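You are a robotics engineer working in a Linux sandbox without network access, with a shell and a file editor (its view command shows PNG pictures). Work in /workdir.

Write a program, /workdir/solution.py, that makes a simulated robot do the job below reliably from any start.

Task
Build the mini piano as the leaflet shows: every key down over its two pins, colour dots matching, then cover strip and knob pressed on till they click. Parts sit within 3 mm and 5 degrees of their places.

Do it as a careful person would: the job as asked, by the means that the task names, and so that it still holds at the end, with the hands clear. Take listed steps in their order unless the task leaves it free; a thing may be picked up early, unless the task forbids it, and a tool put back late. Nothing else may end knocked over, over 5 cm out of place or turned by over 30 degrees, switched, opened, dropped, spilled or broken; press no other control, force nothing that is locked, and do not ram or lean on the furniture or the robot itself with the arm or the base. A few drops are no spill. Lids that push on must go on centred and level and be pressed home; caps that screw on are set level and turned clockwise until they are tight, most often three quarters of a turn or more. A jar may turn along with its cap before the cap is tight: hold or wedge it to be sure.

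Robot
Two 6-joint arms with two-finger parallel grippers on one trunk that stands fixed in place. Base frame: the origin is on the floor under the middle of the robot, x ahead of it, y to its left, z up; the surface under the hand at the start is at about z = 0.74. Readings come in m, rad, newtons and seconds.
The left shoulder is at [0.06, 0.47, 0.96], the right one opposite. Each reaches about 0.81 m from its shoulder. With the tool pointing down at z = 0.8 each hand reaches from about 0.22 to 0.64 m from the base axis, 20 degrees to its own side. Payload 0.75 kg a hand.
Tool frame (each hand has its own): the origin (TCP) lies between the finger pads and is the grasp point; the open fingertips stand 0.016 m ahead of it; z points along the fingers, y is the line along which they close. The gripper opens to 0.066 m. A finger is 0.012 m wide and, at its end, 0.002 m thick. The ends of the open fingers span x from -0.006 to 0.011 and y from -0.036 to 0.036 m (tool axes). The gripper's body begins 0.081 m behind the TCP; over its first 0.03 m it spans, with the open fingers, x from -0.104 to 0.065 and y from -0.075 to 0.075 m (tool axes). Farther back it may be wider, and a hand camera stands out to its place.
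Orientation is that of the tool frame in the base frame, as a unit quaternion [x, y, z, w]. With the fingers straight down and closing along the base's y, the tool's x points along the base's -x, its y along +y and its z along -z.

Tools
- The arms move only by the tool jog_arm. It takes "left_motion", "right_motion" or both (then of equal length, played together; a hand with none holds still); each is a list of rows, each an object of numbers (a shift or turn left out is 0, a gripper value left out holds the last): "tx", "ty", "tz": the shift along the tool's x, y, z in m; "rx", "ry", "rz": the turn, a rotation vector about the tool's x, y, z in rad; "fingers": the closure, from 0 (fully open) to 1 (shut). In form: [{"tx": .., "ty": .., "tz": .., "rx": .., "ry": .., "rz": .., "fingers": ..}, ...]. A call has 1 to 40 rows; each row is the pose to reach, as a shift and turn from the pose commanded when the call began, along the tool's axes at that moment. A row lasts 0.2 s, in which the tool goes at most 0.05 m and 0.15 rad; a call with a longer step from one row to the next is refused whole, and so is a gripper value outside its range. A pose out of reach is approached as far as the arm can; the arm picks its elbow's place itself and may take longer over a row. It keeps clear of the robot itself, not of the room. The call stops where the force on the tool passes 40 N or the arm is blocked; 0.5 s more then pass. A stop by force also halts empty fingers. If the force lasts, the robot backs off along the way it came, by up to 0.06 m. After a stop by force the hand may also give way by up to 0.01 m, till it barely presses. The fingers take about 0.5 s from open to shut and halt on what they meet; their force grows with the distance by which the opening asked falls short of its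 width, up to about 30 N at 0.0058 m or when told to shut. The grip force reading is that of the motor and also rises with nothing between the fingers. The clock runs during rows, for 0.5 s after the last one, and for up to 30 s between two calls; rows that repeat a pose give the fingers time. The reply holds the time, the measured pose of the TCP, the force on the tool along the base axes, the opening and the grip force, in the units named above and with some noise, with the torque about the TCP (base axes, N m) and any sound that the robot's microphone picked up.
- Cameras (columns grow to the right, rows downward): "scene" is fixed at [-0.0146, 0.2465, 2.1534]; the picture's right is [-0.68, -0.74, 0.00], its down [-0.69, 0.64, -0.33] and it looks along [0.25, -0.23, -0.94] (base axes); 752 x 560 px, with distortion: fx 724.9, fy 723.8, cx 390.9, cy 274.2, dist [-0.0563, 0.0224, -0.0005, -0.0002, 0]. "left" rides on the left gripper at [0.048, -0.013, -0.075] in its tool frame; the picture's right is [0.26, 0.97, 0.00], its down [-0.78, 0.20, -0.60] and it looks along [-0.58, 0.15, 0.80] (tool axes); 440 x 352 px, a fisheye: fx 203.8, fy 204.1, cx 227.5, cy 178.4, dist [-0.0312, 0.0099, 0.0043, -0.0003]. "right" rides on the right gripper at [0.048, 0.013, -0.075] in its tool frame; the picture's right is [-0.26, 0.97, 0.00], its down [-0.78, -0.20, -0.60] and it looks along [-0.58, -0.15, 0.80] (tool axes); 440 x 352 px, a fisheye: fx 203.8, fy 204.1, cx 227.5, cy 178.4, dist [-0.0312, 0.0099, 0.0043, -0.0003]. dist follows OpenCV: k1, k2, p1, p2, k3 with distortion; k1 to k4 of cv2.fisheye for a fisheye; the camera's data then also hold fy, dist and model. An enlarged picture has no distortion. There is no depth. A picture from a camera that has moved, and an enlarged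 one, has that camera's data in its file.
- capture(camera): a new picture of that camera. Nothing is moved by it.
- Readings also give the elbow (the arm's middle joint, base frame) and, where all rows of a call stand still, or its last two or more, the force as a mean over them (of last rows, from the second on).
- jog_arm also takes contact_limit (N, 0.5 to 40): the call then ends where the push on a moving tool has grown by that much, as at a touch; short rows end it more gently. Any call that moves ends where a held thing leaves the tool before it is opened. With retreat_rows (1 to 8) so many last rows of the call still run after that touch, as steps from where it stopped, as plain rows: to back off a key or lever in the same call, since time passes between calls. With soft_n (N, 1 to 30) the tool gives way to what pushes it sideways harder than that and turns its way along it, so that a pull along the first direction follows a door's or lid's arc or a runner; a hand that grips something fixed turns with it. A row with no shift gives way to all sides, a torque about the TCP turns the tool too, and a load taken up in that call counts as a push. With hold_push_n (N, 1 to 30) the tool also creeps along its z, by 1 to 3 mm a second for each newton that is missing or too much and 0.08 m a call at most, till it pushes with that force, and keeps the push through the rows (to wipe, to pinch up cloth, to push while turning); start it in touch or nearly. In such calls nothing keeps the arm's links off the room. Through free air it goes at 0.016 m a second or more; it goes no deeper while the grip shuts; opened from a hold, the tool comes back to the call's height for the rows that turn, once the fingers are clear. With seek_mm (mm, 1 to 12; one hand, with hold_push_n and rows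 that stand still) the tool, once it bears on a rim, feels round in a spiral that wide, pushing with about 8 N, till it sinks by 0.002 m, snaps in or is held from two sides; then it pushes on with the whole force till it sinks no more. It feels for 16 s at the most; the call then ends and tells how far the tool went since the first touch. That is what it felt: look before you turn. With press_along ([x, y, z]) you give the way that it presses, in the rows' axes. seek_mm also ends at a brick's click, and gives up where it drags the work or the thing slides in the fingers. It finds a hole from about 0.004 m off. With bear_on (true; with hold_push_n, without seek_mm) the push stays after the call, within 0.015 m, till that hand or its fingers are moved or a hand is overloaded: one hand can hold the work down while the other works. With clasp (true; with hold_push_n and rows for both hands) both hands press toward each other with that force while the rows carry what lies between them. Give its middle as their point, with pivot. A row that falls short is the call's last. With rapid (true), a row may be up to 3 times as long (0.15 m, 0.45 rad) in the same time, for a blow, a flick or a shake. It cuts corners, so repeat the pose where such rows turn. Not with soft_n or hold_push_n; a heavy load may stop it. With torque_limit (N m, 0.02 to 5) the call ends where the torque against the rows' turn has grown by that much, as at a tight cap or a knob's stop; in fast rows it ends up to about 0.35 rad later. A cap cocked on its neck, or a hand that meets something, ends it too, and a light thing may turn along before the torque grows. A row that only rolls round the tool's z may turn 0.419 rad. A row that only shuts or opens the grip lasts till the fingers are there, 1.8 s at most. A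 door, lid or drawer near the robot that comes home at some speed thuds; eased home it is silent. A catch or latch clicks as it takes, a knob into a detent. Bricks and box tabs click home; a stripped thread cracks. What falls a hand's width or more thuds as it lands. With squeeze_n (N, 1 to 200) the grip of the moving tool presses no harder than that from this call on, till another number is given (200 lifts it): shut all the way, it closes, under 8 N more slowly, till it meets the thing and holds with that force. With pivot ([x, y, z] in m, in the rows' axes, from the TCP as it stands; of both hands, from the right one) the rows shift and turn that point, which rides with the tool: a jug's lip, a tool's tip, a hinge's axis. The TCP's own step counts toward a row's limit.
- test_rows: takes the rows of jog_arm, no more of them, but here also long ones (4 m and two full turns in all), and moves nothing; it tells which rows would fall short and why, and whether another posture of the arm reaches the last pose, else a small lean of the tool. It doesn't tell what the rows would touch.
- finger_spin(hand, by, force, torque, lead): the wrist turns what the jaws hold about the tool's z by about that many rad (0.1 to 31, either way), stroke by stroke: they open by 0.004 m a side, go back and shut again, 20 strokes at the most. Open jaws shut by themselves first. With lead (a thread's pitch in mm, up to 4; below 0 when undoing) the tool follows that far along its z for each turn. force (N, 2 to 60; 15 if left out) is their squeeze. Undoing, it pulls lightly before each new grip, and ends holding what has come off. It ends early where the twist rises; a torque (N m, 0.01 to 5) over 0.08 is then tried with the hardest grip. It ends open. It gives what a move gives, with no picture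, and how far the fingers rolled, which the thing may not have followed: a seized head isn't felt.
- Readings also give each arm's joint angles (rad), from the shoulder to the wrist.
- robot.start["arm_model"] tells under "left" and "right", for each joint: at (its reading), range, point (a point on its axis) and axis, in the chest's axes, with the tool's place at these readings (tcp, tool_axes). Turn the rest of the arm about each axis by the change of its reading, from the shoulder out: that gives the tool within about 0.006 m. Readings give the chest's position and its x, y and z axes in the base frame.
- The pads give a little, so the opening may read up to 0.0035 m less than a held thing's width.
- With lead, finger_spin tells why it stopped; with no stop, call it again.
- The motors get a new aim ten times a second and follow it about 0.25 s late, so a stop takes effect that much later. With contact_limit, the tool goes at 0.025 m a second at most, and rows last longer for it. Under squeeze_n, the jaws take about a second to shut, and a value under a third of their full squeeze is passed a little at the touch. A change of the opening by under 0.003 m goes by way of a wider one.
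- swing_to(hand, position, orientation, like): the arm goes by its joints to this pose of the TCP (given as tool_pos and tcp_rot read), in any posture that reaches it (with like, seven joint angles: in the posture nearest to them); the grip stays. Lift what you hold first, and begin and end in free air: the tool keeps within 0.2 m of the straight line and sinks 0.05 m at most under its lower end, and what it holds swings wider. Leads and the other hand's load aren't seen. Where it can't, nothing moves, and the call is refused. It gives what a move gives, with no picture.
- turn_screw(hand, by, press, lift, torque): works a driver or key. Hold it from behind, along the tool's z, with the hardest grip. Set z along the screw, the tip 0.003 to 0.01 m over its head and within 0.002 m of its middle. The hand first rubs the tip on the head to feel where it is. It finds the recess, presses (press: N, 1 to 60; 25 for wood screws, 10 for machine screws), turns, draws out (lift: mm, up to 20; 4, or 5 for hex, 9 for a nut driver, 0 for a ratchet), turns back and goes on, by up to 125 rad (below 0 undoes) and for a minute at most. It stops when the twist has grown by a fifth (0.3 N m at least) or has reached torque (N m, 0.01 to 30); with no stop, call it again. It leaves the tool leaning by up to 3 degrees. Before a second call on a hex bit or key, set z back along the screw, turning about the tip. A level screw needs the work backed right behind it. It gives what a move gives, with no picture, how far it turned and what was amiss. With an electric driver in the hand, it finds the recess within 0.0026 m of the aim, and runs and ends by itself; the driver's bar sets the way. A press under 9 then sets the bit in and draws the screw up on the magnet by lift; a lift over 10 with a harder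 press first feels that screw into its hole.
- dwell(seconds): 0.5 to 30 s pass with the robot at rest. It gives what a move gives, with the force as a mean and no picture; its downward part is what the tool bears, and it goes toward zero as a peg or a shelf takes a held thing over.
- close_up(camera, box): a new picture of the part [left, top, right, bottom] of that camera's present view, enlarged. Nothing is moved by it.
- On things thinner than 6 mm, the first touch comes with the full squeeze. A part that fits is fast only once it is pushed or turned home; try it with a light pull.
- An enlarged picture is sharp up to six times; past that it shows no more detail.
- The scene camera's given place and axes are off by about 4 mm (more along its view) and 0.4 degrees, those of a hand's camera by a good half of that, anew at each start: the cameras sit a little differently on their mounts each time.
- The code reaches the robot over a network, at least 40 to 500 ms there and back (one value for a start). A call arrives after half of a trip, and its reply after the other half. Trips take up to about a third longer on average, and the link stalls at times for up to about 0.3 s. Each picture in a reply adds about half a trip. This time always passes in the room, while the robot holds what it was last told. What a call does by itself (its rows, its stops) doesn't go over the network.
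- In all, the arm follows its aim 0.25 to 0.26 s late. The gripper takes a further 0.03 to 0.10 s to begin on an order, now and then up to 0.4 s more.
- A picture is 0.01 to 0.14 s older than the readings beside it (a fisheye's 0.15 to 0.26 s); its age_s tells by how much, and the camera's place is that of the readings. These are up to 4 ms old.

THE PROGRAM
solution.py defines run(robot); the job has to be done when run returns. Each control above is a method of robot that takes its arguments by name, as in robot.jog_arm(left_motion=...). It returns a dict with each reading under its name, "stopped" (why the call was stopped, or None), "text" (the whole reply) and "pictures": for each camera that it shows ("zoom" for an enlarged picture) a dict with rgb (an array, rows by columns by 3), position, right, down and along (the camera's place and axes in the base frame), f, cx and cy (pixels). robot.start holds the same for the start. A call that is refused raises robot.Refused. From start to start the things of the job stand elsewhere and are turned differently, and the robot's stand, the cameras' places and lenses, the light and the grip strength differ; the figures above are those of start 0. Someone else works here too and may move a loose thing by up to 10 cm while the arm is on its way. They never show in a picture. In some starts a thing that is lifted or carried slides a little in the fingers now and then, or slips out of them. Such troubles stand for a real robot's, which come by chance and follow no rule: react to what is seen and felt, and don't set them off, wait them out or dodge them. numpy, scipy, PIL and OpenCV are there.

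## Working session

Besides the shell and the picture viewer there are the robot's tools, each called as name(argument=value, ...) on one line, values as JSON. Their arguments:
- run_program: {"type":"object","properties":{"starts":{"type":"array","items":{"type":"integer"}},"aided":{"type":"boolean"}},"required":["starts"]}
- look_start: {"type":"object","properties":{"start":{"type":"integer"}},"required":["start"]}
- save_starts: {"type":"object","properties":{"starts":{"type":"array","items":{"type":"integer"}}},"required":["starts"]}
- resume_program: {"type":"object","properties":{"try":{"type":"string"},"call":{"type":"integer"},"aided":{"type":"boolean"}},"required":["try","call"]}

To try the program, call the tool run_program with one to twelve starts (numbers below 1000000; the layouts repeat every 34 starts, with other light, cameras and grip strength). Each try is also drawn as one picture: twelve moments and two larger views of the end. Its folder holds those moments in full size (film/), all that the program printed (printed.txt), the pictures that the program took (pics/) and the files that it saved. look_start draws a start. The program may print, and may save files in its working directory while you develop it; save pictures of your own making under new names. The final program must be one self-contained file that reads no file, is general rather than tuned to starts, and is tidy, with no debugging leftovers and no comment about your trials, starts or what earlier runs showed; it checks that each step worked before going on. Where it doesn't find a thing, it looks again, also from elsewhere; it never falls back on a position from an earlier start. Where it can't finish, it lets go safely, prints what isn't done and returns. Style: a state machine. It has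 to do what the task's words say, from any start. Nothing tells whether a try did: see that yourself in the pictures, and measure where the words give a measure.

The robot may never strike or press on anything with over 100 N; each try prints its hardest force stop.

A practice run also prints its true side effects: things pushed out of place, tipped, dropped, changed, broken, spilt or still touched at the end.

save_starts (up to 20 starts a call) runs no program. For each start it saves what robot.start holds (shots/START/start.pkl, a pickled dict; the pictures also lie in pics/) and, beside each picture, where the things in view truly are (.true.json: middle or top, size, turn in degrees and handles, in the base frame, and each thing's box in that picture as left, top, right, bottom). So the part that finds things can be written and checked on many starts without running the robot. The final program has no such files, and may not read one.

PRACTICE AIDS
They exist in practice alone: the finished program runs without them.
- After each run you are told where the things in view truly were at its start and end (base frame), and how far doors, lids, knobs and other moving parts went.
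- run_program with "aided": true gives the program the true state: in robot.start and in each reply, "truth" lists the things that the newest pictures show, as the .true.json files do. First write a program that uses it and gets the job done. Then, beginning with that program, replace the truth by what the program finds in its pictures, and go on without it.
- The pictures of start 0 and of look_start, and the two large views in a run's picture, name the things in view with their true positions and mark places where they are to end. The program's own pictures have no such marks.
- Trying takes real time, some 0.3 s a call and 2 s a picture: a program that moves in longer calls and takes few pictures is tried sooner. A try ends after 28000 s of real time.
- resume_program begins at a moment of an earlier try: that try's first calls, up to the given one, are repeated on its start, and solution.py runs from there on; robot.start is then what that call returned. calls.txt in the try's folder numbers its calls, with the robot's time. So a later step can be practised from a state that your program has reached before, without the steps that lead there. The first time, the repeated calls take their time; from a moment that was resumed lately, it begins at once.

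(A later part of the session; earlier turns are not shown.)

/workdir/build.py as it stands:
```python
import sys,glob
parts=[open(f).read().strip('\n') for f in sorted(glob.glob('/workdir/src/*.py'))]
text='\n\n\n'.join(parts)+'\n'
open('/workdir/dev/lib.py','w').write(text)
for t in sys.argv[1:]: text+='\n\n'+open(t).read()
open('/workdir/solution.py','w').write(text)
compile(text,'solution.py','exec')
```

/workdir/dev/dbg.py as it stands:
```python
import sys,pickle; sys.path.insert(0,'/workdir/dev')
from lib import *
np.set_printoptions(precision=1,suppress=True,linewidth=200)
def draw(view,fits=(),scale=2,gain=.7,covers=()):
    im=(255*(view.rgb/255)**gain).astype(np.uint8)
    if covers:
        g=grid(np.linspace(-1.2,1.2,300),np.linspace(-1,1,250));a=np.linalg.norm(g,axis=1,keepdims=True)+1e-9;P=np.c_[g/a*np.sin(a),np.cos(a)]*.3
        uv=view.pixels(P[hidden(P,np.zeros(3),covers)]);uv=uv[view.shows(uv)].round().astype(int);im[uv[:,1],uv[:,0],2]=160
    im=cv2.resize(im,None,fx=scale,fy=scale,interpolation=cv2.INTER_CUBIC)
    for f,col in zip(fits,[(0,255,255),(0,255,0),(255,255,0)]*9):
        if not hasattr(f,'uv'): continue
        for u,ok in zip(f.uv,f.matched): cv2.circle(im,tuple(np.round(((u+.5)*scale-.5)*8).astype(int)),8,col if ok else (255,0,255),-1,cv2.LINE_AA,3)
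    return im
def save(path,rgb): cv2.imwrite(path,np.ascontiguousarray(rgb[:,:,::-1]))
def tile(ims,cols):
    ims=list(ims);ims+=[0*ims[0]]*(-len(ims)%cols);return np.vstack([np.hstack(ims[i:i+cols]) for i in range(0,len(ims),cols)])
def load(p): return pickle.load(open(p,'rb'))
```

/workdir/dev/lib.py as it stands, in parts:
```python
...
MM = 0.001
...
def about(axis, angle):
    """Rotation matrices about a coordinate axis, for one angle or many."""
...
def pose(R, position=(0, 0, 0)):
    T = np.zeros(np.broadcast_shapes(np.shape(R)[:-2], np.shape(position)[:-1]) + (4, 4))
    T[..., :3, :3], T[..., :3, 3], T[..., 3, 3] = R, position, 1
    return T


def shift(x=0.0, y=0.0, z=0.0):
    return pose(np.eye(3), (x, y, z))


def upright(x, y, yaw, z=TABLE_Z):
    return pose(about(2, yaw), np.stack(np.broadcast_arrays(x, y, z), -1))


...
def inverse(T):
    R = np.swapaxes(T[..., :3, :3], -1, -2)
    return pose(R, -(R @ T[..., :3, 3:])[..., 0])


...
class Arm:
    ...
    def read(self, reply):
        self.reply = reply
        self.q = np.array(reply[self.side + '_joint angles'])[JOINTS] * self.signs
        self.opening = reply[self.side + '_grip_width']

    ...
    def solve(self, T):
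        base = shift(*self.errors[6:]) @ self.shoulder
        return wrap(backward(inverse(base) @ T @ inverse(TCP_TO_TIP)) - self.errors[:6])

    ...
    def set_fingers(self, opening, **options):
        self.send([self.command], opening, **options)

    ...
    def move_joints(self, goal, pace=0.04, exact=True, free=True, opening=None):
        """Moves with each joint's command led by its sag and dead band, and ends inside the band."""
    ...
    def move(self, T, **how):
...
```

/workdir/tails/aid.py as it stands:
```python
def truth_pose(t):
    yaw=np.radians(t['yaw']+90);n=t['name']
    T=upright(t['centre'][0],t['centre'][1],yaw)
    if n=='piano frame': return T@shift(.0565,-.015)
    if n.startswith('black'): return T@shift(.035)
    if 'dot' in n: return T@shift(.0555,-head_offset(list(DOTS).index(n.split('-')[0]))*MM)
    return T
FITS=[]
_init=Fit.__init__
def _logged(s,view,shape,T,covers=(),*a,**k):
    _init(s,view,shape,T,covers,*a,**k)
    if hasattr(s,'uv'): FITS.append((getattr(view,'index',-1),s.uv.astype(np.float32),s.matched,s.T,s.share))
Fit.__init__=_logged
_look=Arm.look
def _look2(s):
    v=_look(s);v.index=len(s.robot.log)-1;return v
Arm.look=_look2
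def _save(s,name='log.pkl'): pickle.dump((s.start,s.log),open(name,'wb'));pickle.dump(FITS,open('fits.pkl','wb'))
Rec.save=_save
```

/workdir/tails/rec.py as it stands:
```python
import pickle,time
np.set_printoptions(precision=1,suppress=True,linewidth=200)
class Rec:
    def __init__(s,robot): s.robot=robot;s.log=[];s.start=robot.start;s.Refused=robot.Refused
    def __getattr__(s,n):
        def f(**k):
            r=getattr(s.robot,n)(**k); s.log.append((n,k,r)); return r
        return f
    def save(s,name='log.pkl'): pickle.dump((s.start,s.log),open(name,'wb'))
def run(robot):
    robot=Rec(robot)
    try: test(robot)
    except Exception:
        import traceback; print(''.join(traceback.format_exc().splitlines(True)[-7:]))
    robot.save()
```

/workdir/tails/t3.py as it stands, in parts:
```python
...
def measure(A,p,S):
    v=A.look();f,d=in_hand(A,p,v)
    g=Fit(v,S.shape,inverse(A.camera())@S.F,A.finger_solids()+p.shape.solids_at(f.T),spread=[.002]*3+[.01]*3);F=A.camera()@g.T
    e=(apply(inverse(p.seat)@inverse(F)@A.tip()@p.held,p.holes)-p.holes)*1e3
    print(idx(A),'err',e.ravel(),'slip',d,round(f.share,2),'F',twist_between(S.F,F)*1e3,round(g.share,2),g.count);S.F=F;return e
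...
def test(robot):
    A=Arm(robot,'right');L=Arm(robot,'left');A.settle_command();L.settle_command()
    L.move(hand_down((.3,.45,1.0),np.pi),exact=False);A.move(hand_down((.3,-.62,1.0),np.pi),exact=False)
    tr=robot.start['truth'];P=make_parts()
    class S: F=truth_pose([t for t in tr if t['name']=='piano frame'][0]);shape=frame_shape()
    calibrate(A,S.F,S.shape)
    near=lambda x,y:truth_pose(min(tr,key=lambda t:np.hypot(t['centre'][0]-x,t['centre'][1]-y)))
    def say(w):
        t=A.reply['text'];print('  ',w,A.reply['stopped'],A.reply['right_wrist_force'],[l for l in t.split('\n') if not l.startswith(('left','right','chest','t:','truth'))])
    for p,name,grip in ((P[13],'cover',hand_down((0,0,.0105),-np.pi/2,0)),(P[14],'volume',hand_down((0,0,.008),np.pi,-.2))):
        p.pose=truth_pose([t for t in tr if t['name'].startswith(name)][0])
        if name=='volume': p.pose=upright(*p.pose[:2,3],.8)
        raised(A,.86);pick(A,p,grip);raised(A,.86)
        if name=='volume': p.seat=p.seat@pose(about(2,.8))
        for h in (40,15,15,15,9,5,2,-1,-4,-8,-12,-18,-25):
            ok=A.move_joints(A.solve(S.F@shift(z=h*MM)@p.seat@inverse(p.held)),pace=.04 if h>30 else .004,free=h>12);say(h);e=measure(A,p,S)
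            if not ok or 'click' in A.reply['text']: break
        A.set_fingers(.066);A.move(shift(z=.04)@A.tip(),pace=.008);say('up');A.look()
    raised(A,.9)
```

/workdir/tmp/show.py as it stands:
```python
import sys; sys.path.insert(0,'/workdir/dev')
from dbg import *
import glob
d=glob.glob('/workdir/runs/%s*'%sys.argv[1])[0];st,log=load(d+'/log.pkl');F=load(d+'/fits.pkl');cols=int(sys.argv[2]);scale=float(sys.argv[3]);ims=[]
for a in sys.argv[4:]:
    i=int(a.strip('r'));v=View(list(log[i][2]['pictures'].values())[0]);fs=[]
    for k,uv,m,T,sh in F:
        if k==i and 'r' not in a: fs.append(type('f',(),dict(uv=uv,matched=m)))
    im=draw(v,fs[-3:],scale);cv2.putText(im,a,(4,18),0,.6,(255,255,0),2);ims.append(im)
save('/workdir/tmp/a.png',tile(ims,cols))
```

run_program(starts=[4], aided=true)

```text
start 4: the program ran to its end; ended at 109 s after 56 calls; force stops 0; side effects: none; picture: runs/014_start4/film.png
truly, at the start (base frame, m): red-dot piano key middle [0.378, 0.11, 0.748], turned -91.0 degrees; orange-dot piano key middle [0.525, -0.488, 0.748], turned -89.0 degrees; yellow-dot piano key middle [0.601, 0.184, 0.748], turned 97.0 degrees; green-dot piano key middle [0.367, 0.181, 0.748], turned -75.0 degrees; teal-dot piano key middle [0.559, -0.331, 0.748], turned -99.0 degrees; blue-dot piano key middle [0.43, 0.041, 0.748], turned -100.0 degrees; purple-dot piano key middle [0.604, 0.115, 0.748], turned -109.0 degrees; pink-dot piano key middle [0.31, -0.352, 0.748], turned 170.0 degrees; black piano key middle [0.386, 0.265, 0.753], turned -87.0 degrees; black piano key middle [0.622, -0.103, 0.753], turned -172.0 degrees; black piano key middle [0.6, 0.289, 0.753], turned -81.0 degrees; black piano key middle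 [0.378, -0.544, 0.753], turned -104.0 degrees; black piano key middle [0.42, -0.336, 0.753], turned -8.0 degrees; cover strip middle [0.318, -0.122, 0.749], turned -95.0 degrees; volume knob middle [0.663, -0.242, 0.749], turned -80.0 degrees; piano frame middle [0.463, -0.132, 0.768], turned -90.0 degrees
truly, at the end (base frame, m): red-dot piano key middle [0.378, 0.11, 0.748], turned -91.0 degrees; orange-dot piano key middle [0.525, -0.488, 0.748], turned -89.0 degrees; yellow-dot piano key middle [0.601, 0.184, 0.748], turned 97.0 degrees; green-dot piano key middle [0.367, 0.181, 0.748], turned -75.0 degrees; teal-dot piano key middle [0.559, -0.331, 0.748], turned -99.0 degrees; blue-dot piano key middle [0.43, 0.041, 0.748], turned -100.0 degrees; purple-dot piano key middle [0.604, 0.115, 0.748], turned -109.0 degrees; pink-dot piano key middle [0.31, -0.352, 0.748], turned 170.0 degrees; black piano key middle [0.386, 0.265, 0.753], turned -87.0 degrees; black piano key middle [0.622, -0.103, 0.753], turned -172.0 degrees; black piano key middle [0.6, 0.289, 0.753], turned -81.0 degrees; black piano key middle [0.378, -0.544, 0.753], turned -104.0 degrees; black piano key middle [0.42, -0.336, 0.753], turned -8.0 degrees; cover strip middle [0.524, -0.146, 0.787], turned -90.0 degrees; volume knob middle [0.663, -0.242, 0.749], turned -80.0 degrees; piano frame middle [0.463, -0.132, 0.768], turned -90.0 degrees
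truly, parts that move: brown mailer right front ear turns from 90 (shut) to 0 (open) degrees: -0 at the start, -0 to -0 on the way, -0 at the end

  opening 0.0411 19.0 None
[23] held [ 0.6 -0.2 -0.1 -3.5 -3.9 -0.3] 1.0 0.0411
   40 None [8.9, 6.4, -0.9] []
[26] err [-1.6 -2.3 38.2 -1.7 -2.3 38.1] slip [-0.   0.3 -0.1 -1.7 -0.8 -0.4] 0.96 F [ 0.1  3.1  1.5 -1.9  2.4  3.6] 0.92 86
   15 None [5.1, 3.7, -1.5] []
[28] err [-0.7  0.3 14.1 -1.4  0.3 13.8] slip [-0.1 -0.2  0.1  0.1  3.9  0.2] 0.98 F [ 0.9 -0.   0.3 -1.6 -5.2  2. ] 0.89 72
   15 None [10.8, 7.3, -1.5] []
[30] err [-0.1  0.9 13.1  0.4  0.9 13. ] slip [-0.  -0.1  0.   0.3  1.5  0.1] 0.98 F [ 0.  -0.3 -0.5 -0.5 -0.6 -0.3] 0.85 67
   15 None [-4.2, -4.5, -3.1] []
[32] err [-0.7 -1.5 11.7 -1.6 -1.5 12.7] slip [ 0.  -0.   0.  -0.1 -1.4 -0. ] 0.98 F [-0.4 -0.2  0.2 -1.7  0.9  1.1] 0.84 68
   9 None [13.6, 9.4, 0.1] []
[34] err [ 1.1  0.1  9.4 -0.   0.1  8.5] slip [ 0.   0.1 -0.  -0.   0.2  0. ] 0.97 F [ 0.2  0.3 -0.1 -3.7 -1.3  3.1] 0.92 68
   5 None [-1.1, -1.4, -0.6] []
[36] err [ 0.2 -0.5  5.5 -0.3 -0.5  5.7] slip [-0.  -0.2  0.1  0.4  1.9  0.1] 0.97 F [-0.9  0.2  0.5  1.5  0.5 -4.7] 0.89 63
   2 None [-12.7, -9.8, -3.0] []
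[38] err [ 0.3 -1.   2.9 -1.3 -1.   3. ] slip [ 0.  -0.1  0.   0.8 -0.6  0.2] 0.89 F [ 0.7  0.1 -0.6 -0.1 -0.8  3. ] 0.86 64
   -1 None [-11.1, -8.6, -0.5] []
[40] err [ 1.3 -0.6  1.6 -0.6 -0.6  1.2] slip [ 0.   0.1 -0.  -0.7 -4.3 -0.3] 0.93 F [-0.4  0.4 -0.4 -1.7  1.   3.5] 0.87 61
   -4 None [10.4, 7.5, 5.1] ['heard: snap']
[42] err [ 0.5  0.   0.7 -0.8  0.1 -0.6] slip [-0.1  0.2  0.  10.5  5.2 -0.5] 0.94 F [ 0.8 -0.6  0.3  2.4  0.9 -3.1] 0.87 61
   -8 None [7.8, 5.8, 8.1] []
[44] err [ 0.2  0.2  0.7 -0.5  0.2 -0.2] slip [-0.1 -0.1  0.1  5.8  3.6 -1.3] 0.92 F [ 0.7  0.1  0.8  4.3  0.1 -2.2] 0.84 56
   -12 None [-4.3, -3.0, 11.2] []
[46] err [ 0.1  0.3  0.7 -0.4  0.3 -0.3] slip [-0.  -0.   0.  -0.7  1.6 -0.3] 0.92 F [-0.4 -0.3 -1.1 -2.5  0.4  0.3] 0.85 57
   -18 None [-27.1, -19.1, 9.3] []
[48] err [ 0.3  0.6  0.5 -0.5  0.6 -0.4] slip [-0.  -0.5  2.5 -1.8  1.  -0.7] 0.93 F [0.1 0.5 0.1 1.4 0.  0.5] 0.89 57
   -25 None [-27.5, -18.5, 11.9] []
[50] err [ 0.6  1.8  0.1 -0.4  1.8 -0.3] slip [ 0.1 -1.5  7.2 -8.9 -6.6 -2.9] 0.97 F [ 0.2  0.3  0.4  1.1 -0.3  3.8] 0.84 46
   up None [11.2, 8.7, 0.3] []
                  ~~~~^^^^^^^^^^
  File "solution.py", line 734, in pick
    A.move(shift(z=.06)@p.pose@grip);locate(A,p,.012)
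    ~~~~~~^^^^^^^^^^^^^^^^^^^^^^^^^^
  File "solution.py", line 664, in move
    raise Trouble('a pose is out of the %s arm\'s reach' % self.side)
<run_path>.Trouble: a pose is out of the right arm's reach
```

```bash
cd /workdir; python3 tmp/show.py 014 3 1 16 23 28 42 50 54; python3 - <<'E'
import pickle
st,log=pickle.load(open('/workdir/runs/014_start4/log.pkl','rb'));print([(k,v) for k,v in log[41][2].items() if not k.startswith(('left','right','chest','truth','text'))])
s=open('/workdir/tails/t3.py').read()
s=s.replace("np.pi,-.2)","np.pi,-.42)").replace("upright(*p.pose[:2,3],.8)","upright(*p.pose[:2,3],.36)").replace("about(2,.8)","about(2,.87)").replace("'click' in","'snap' in")
s=s.replace("        A.set_fingers(.066);A.move(shift(z=.04)","""        for h in (2,5,9,14,3,0,-3,-6):
            ok=A.move_joints(A.solve(S.F@shift(z=h*MM)@p.seat@inverse(p.held)),pace=.004,free=False);say(h);e=measure(A,p,S)
        A.set_fingers(.066);A.move(shift(z=.04)""").replace("(40,15,15,15,9,5,2,-1,-4,-8,-12,-18,-25)","(40,15,15,5,0,-2,-4,-6,-9,-12)")
open('/workdir/tails/t3.py','w').write(s)
E
python3 build.py tails/rec.py tails/aid.py tails/t3.py
```

```text
[('stopped', None), ('t', 86.8), ('heard', 'snap'), ('pictures', {})]Traceback (most recent call last):
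  File "/workdir/tmp/show.py", line 6, in <module>
    i=int(a.strip('r'));v=View(list(log[i][2]['pictures'].values())[0]);fs=[]
                               ~~~~~~~~~~~~~~~~~~~~~~~~~~~~~~~~~~~~^^^
IndexError: list index out of range
```

View /workdir/tmp/a.png

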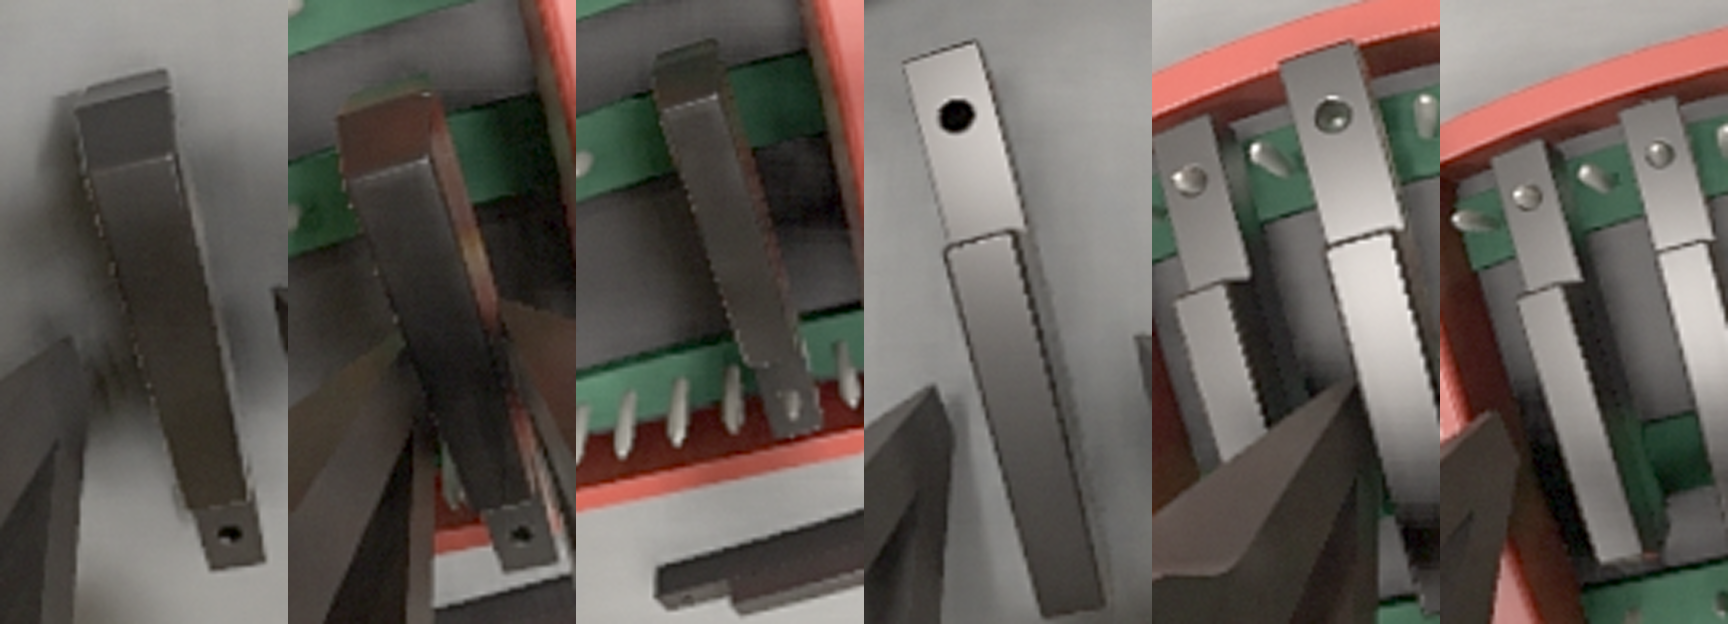

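run_program(starts=[4], aided=true)

```text
start 4: the program ran to its end; ended at 178 s after 102 calls; force stops 0; side effects: none; picture: runs/015_start4/film.png
truly, at the start (base frame, m): red-dot piano key middle [0.378, 0.11, 0.748], turned -91.0 degrees; orange-dot piano key middle [0.525, -0.488, 0.748], turned -89.0 degrees; yellow-dot piano key middle [0.601, 0.184, 0.748], turned 97.0 degrees; green-dot piano key middle [0.367, 0.181, 0.748], turned -75.0 degrees; teal-dot piano key middle [0.559, -0.331, 0.748], turned -99.0 degrees; blue-dot piano key middle [0.43, 0.041, 0.748], turned -100.0 degrees; purple-dot piano key middle [0.604, 0.115, 0.748], turned -109.0 degrees; pink-dot piano key middle [0.31, -0.352, 0.748], turned 170.0 degrees; black piano key middle [0.386, 0.265, 0.753], turned -87.0 degrees; black piano key middle [0.622, -0.103, 0.753], turned -172.0 degrees; black piano key middle [0.6, 0.289, 0.753], turned -81.0 degrees; black piano key middle [0.378, -0.544, 0.753], turned -104.0 degrees; black piano key middle [0.42, -0.336, 0.753], turned -8.0 degrees; cover strip middle [0.318, -0.122, 0.749], turned -95.0 degrees; volume knob middle [0.663, -0.242, 0.749], turned -80.0 degrees; piano frame middle [0.463, -0.132, 0.768], turned -90.0 degrees
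truly, at the end (base frame, m): red-dot piano key middle [0.378, 0.11, 0.748], turned -91.0 degrees; orange-dot piano key middle [0.525, -0.488, 0.748], turned -89.0 degrees; yellow-dot piano key middle [0.601, 0.184, 0.748], turned 97.0 degrees; green-dot piano key middle [0.367, 0.181, 0.748], turned -75.0 degrees; teal-dot piano key middle [0.559, -0.331, 0.748], turned -99.0 degrees; blue-dot piano key middle [0.43, 0.041, 0.748], turned -100.0 degrees; purple-dot piano key middle [0.604, 0.115, 0.748], turned -109.0 degrees; pink-dot piano key middle [0.31, -0.352, 0.748], turned 170.0 degrees; black piano key middle [0.386, 0.265, 0.753], turned -87.0 degrees; black piano key middle [0.622, -0.103, 0.753], turned -172.0 degrees; black piano key middle [0.6, 0.289, 0.753], turned -81.0 degrees; black piano key middle [0.378, -0.544, 0.753], turned -104.0 degrees; black piano key middle [0.42, -0.336, 0.753], turned -8.0 degrees; cover strip middle [0.513, -0.152, 0.787], turned -87.0 degrees; volume knob middle [0.414, -0.038, 0.795], turned -53.0 degrees; piano frame middle [0.452, -0.14, 0.768], turned -87.0 degrees
truly, parts that move: brown mailer right front ear turns from 90 (shut) to 0 (open) degrees: -0 at the start, -0 to -0 on the way, -0 at the end
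 5.2  1.8] 0.89 63
   up None [-12.1, -8.4, -2.5] []
[59] locate [  1.3  -0.1   3.7  -0.4   0.8 -60.6] 1.0
[61] locate [-0.6  0.9  0.3 -0.   2.4 -2. ] 1.0
[63] locate [-0.5  0.2  0.3 -0.4  3.2 -5.9] 1.0
  at grip [ 0.2  0.5 -0.4 -2.7 -2.3 -2. ]
  opening 0.0211 19.2 None
[66] held [ 1.7  0.6 -0.8 -1.1 12.3  0. ] 1.0 0.0211
   40 None [3.7, 3.8, -1.2] []
[69] err [ 2.1  2.2 41.9] slip [ 0.4  0.1 -0.2  2.8 -7.3 -0.6] 1.0 F [-0.8 -1.6 -4.7  3.2 35.  -2.4] 0.49 78
   15 None [3.7, 4.4, -1.1] []
[71] err [ 2.5 -0.6 15. ] slip [ 0.1 -0.  -0.1  1.4  1.5 -0.6] 1.0 F [  0.1   0.5   2.8   1.5 -22.5  -0.7] 0.65 94
   15 None [-2.3, -2.1, -1.5] []
[73] err [-1.8  0.  12.9] slip [ 0.  -0.  -0.   0.   0.6 -0.6] 1.0 F [  0.4  -0.9   1.3   0.6 -11.1  -4.6] 0.68 102
   5 None [-6.1, -6.6, -1.6] []
[75] err [-0.2 -0.6  2.8] slip [ 0.4 -0.1 -0.5  0.7 43.4 -0. ] 1.0 F [ -0.3   0.7   1.3   3.5 -16.9  -0. ] 0.62 90
   0 None [1.3, -0.9, -1.7] []
[77] err [0.  0.1 1.7] slip [ 0.1  0.  -0.1  4.3  4.9  0. ] 1.0 F [ 0.7 -0.6 -1.1  0.5 14.7  1.7] 0.66 95
   -2 None [-4.0, -3.7, -0.9] []
[79] err [ 0.2 -0.   1.3] slip [-0.4  0.   0.1  0.4 13.5 -0.5] 1.0 F [ 0.1  0.1 -0.4 -0.7  2.8 -0.7] 0.68 96
   -4 None [1.5, 1.3, 3.9] ['heard: snap']
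[81] err [ 0.4 -0.2  0.2] slip [-0.2  0.  -0.   3.7 30.4 -0. ] 1.0 F [-0.4  0.6  0.2  0.3  0.3  1.9] 0.7 96
   2 None [-2.1, -1.9, -4.9] []
[83] err [-0.2 -0.1  0.4] slip [-0.6  0.1  0.3  0.9  9.4  0. ] 1.0 F [-0.6 -0.4 -0.4 -0.2 -0.4  7.3] 0.73 101
   5 None [0.2, 0.3, -5.0] []
[85] err [-0.5 -0.1  0.6] slip [-0.4  0.1  0.1  1.7  7.9  0. ] 1.0 F [-1.4 -0.3 -0.  -1.1  1.4 12.2] 0.73 102
   9 None [-2.4, -1.6, -7.3] []
[87] err [-0.7  0.   0.7] slip [-0.1 -0.   0.   0.4 -0.3  0. ] 1.0 F [-2.  -0.1 -0.1  0.1 -0.3 15.8] 0.73 102
   14 None [-2.3, -2.2, -8.0] []
[89] err [-0.7  0.1  0.6] slip [ 0.1  0.1 -0.1  7.1 -7.  -0. ] 1.0 F [-1.3 -0.8  1.3  8.5 -1.3 20.4] 0.71 103
   3 None [6.4, 6.4, -4.3] []
[91] err [-0.6  0.   0.6] slip [-0.3  0.  -0.   1.4 18.6  0. ] 1.0 F [-1.1 -0.1 -1.6 -7.3  0.4  8.6] 0.76 105
   0 None [1.9, 2.5, -3.0] []
[93] err [-0.5 -0.1  0.5] slip [-0.1 -0.1 -0.1 -0.6 20.  -0. ] 1.0 F [ 0.1  0.2  0.7 -0.7  0.3 -1.6] 0.77 105
   -3 None [-1.7, -2.3, -1.2] []
[95] err [ 0.5 -0.2  0.2] slip [ 0.1 -0.1  0.7  0.4 20.7 -0. ] 1.0 F [-0.4 -0.6 -0.4 -2.7  1.6 -1.1] 0.79 104
   -6 None [-5.6, -7.0, 4.8] []
[97] err [ 0.9 -0.2 -0. ] slip [-0.2 -0.   0.2  3.1 16.2 -0. ] 1.0 F [ 0.  -0.4 -0.5 -0.9  1.6 -0.3] 0.76 100
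   up None [1.0, 1.1, -0.5] []
```

```bash
cd /workdir; tail -n +12 runs/015_start4/printed.txt | cut -c1-75 | head -42
```

```text
[23] held [ 1.1  0.3 -0.  -0.8  3.8 -1.1] 1.0 0.0415
   40 None [-10.3, -8.0, -3.3] []
[26] err [-2.4 -2.9 38.2 -1.8 -2.9 39.5] slip [ 0.1  0.3 -0.1 -2.1 -5.5 -0.
   15 None [15.1, 10.1, -0.8] []
[28] err [ 0.3 -0.1 13.9 -1.1 -0.1 13.3] slip [-0.  -0.1  0.  -0.1  0.9 -0.
   15 None [6.9, 4.6, -1.7] []
[30] err [-2.8  0.7 11.1 -1.8  0.7 11.6] slip [ 0.   0.  -0.  -0.2 -2.1  0.
   5 None [7.9, 4.4, 0.7] []
[32] err [2.3 0.4 9.5 1.  0.4 7.2] slip [-0.   0.   0.   3.9 -0.5  0.1] 0.9
   0 None [8.6, 6.0, 1.6] []
[34] err [ 0.9  0.3  4.1 -0.2  0.3  5.5] slip [ -0.3  -0.1   0.3 -10.1  21.
   -2 None [1.1, 0.7, 0.1] ['heard: snap']
[36] err [ 0.1 -0.1  0.7 -0.7 -0.1 -0.9] slip [ 0.   0.  -0.   5.5 -2.1  0.
   2 None [-7.4, -5.3, -4.6] []
[38] err [ 0.2 -0.3  0.8 -0.7 -0.3 -0.7] slip [ 0.1 -0.  -0.1  9.9 -7.2 -3.
   5 None [6.9, 5.1, -3.8] []
[40] err [ 0.3 -0.   1.  -0.5 -0.   1. ] slip [ 0.1  0.3 -0.2  8.7 -6.7 -3.
   9 None [14.7, 10.3, -4.8] []
[42] err [ 0.5 -0.3  1.1 -0.5 -0.3  0.8] slip [  0.2   0.2  -0.4  12.4 -11.
   14 None [20.5, 13.7, -6.8] []
[44] err [ 0.1  0.1  0.8 -0.5  0.1  0.5] slip [  0.2   0.2  -0.3   5.4 -13.
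   3 None [13.2, 8.4, -3.2] []
[46] err [ 0.3  0.2  0.7 -0.4  0.2  0. ] slip [ 0.   0.3 -0.  10.5 -4.1 -1.
   0 None [3.6, 3.0, -3.1] []
[48] err [ 0.2  0.2  0.6 -0.4  0.2 -0.6] slip [-0.1  0.1 -0.1  2.7  5.1  1.
   -3 None [-10.1, -6.5, -3.3] []
[50] err [ 0.2  0.1  0.3 -0.5  0.1 -1.6] slip [-0.3 -0.  -0.2  2.2 20.5  0.
   -6 None [13.4, 9.6, 8.4] []
[52] err [ 0.1  0.2  0.5 -0.5  0.2 -1.1] slip [-0.1  0.2  0.   8.9  7.8  2.
   up None [-12.1, -8.4, -2.5] []
[59] locate [  1.3  -0.1   3.7  -0.4   0.8 -60.6] 1.0
[61] locate [-0.6  0.9  0.3 -0.   2.4 -2. ] 1.0
[63] locate [-0.5  0.2  0.3 -0.4  3.2 -5.9] 1.0
  at grip [ 0.2  0.5 -0.4 -2.7 -2.3 -2. ]
  opening 0.0211 19.2 None
[66] held [ 1.7  0.6 -0.8 -1.1 12.3  0. ] 1.0 0.0211
   40 None [3.7, 3.8, -1.2] []
[69] err [ 2.1  2.2 41.9] slip [ 0.4  0.1 -0.2  2.8 -7.3 -0.6] 1.0 F [-0.8 
   15 None [3.7, 4.4, -1.1] []
[71] err [ 2.5 -0.6 15. ] slip [ 0.1 -0.  -0.1  1.4  1.5 -0.6] 1.0 F [  0.1
   15 None [-2.3, -2.1, -1.5] []
[73] err [-1.8  0.  12.9] slip [ 0.  -0.  -0.   0.   0.6 -0.6] 1.0 F [  0.4
```

```bash
cd /workdir && ls -R src tails dev tmp | head -80 && wc -l src/*.py tails/*.py && cat src/10_math.py src/20_camera.py
```

```text
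dev:
__pycache__
ba.py
cam.py
dbg.py
geo.py
kin.py
lib.py
track.py

dev/__pycache__:
cam.cpython-313.pyc
kin.cpython-313.pyc

src:
10_math.py
20_camera.py
30_shapes.py
35_parts.py
40_tracker.py
50_arm.py

tails:
aid.py
rec.py
t1.py
t2.py
t3.py

tmp:
a.png
an1.py
an10.py
an11.py
an12.py
an13.py
an14.py
an15.py
an16.py
an17.py
an2.py
an3.py
an4.py
an5.py
an6.py
an7.py
an8.py
an9.py
b.png
ba1.pkl
c.png
cmds.py
collect1.py
fits.pkl
lay.py
m0.png
m1.png
m2.png
mont.py
o.txt
poses.pkl
show.py
   97 src/10_math.py
   39 src/20_camera.py
  201 src/30_shapes.py
   27 src/35_parts.py
  109 src/40_tracker.py
  185 src/50_arm.py
   19 tails/aid.py
   15 tails/rec.py
   26 tails/t1.py
   61 tails/t2.py
   70 tails/t3.py
  849 total
"""Builds the mini piano: black keys, white keys, cover strip, knob.

The scene camera finds the parts. The hand cameras measure them, and the frame,
by fitting outline models. Lengths are in metres and angles in radians.
"""
import cv2
import numpy as np
from scipy.spatial import ConvexHull
from scipy.spatial.transform import Rotation

MM = 0.001
TABLE_Z = 0.74
UP = np.array([0.0, 0.0, 1.0])


# ---------------------------------------------------------------- poses

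def unit(v):
    return v / (np.linalg.norm(v, axis=-1, keepdims=True) + 1e-12)


def wrap(angle):
    return (angle + np.pi) % (2 * np.pi) - np.pi


def turn_matrix(vector):
    return cv2.Rodrigues(np.array(vector, float))[0]


def turn_vector(matrix):
    skew = (matrix - matrix.T)[[2, 0, 1], [1, 2, 0]] / 2
    if np.trace(matrix) > 2.9999:
        return skew
    return cv2.Rodrigues(np.ascontiguousarray(matrix))[0].ravel()


def about(axis, angle):
    """Rotation matrices about a coordinate axis, for one angle or many."""
    angle = np.asarray(angle, float)
    i, j = (axis + 1) % 3, (axis + 2) % 3
    R = np.zeros(angle.shape + (3, 3))
    R[..., axis, axis] = 1
    R[..., i, i] = R[..., j, j] = np.cos(angle)
    R[..., j, i] = np.sin(angle)
    R[..., i, j] = -R[..., j, i]
    return R


def pose(R, position=(0, 0, 0)):
    T = np.zeros(np.broadcast_shapes(np.shape(R)[:-2], np.shape(position)[:-1]) + (4, 4))
    T[..., :3, :3], T[..., :3, 3], T[..., 3, 3] = R, position, 1
    return T


def shift(x=0.0, y=0.0, z=0.0):
    return pose(np.eye(3), (x, y, z))


def upright(x, y, yaw, z=TABLE_Z):
    return pose(about(2, yaw), np.stack(np.broadcast_arrays(x, y, z), -1))


def hand_down(position, yaw, lean=0.0):
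    """Fingers down with the camera toward `yaw`; `lean` swings the tips that way."""
    return pose(about(2, yaw) @ about(1, -lean) @ about(0, np.pi), position)


def inverse(T):
    R = np.swapaxes(T[..., :3, :3], -1, -2)
    return pose(R, -(R @ T[..., :3, 3:])[..., 0])


def apply(T, points):
    return np.asarray(points, float) @ np.swapaxes(T[..., :3, :3], -1, -2) + (
        T[:3, 3] if T.ndim == 2 else T[..., None, :3, 3])


def nudge(T, twist):
    return T @ pose(turn_matrix(twist[3:]), twist[:3])


def twist_between(A, B):
    """Shift and turn from A to B, along A's axes."""
    D = inverse(A) @ B
    return np.r_[D[:3, 3], turn_vector(D[:3, :3])]


def yaw_of(T):
    return np.arctan2(T[..., 1, 0], T[..., 0, 0])


def tilt_of(T):
    return np.arccos(np.clip(T[2, 2], -1, 1))


class Trouble(Exception):
    """A step did not work out."""
# ---------------------------------------------------------------- pictures

class View:
    """A picture with its lens; `T` is the camera's pose as the robot gives it."""

    def __init__(self, picture):
        self.rgb = np.asarray(picture['rgb'])
        self.size = np.array(self.rgb.shape[1::-1])
        self.f = np.array([picture['f'], picture.get('fy', picture['f'])])
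        self.centre = np.array([picture['cx'], picture['cy']]) - 0.5
        self.lens, self.dist = picture.get('model'), picture.get('dist')
        U, _, V = np.linalg.svd(np.c_[picture['right'], picture['down'], picture['along']])
        self.T = pose(U @ V, picture['position'])
        self.smooth = cv2.GaussianBlur(self.rgb.astype(np.float32), (0, 0), 0.7)

    def pixels(self, points):
        """Where points, given in the camera's axes, lie in the picture."""
        xy, z, k = points[..., :2], points[..., 2:], self.dist
        if self.lens == 'fisheye':
            r = np.linalg.norm(xy, axis=-1, keepdims=True) + 1e-12
            angle = np.arctan2(r, z)
            return self.centre + self.f * xy / r * angle * np.polyval([*k[3::-1], 1], angle ** 2)
        xy = xy / np.maximum(z, 1e-4)
        if self.dist is not None:
            r2 = (xy ** 2).sum(-1, keepdims=True)
            p = np.array([k[3], k[2]])
            xy = xy * (np.polyval([k[4], k[1], k[0], 1], r2) + 2 * (xy @ p)[..., None]) + p * r2
        return self.centre + self.f * xy

    def shows(self, uv, margin=3):
        inside = np.all((uv > margin) & (uv < self.size - 1 - margin), -1)
        if self.lens == 'fisheye':
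            inside &= np.linalg.norm(uv - self.centre, axis=-1) < 1.06 * self.f[0] - margin
        return inside


def sample(image, uv):
    uv = uv.astype(np.float32)
    return cv2.remap(image, uv[..., 0], uv[..., 1], cv2.INTER_LINEAR, borderMode=cv2.BORDER_REPLICATE)
```

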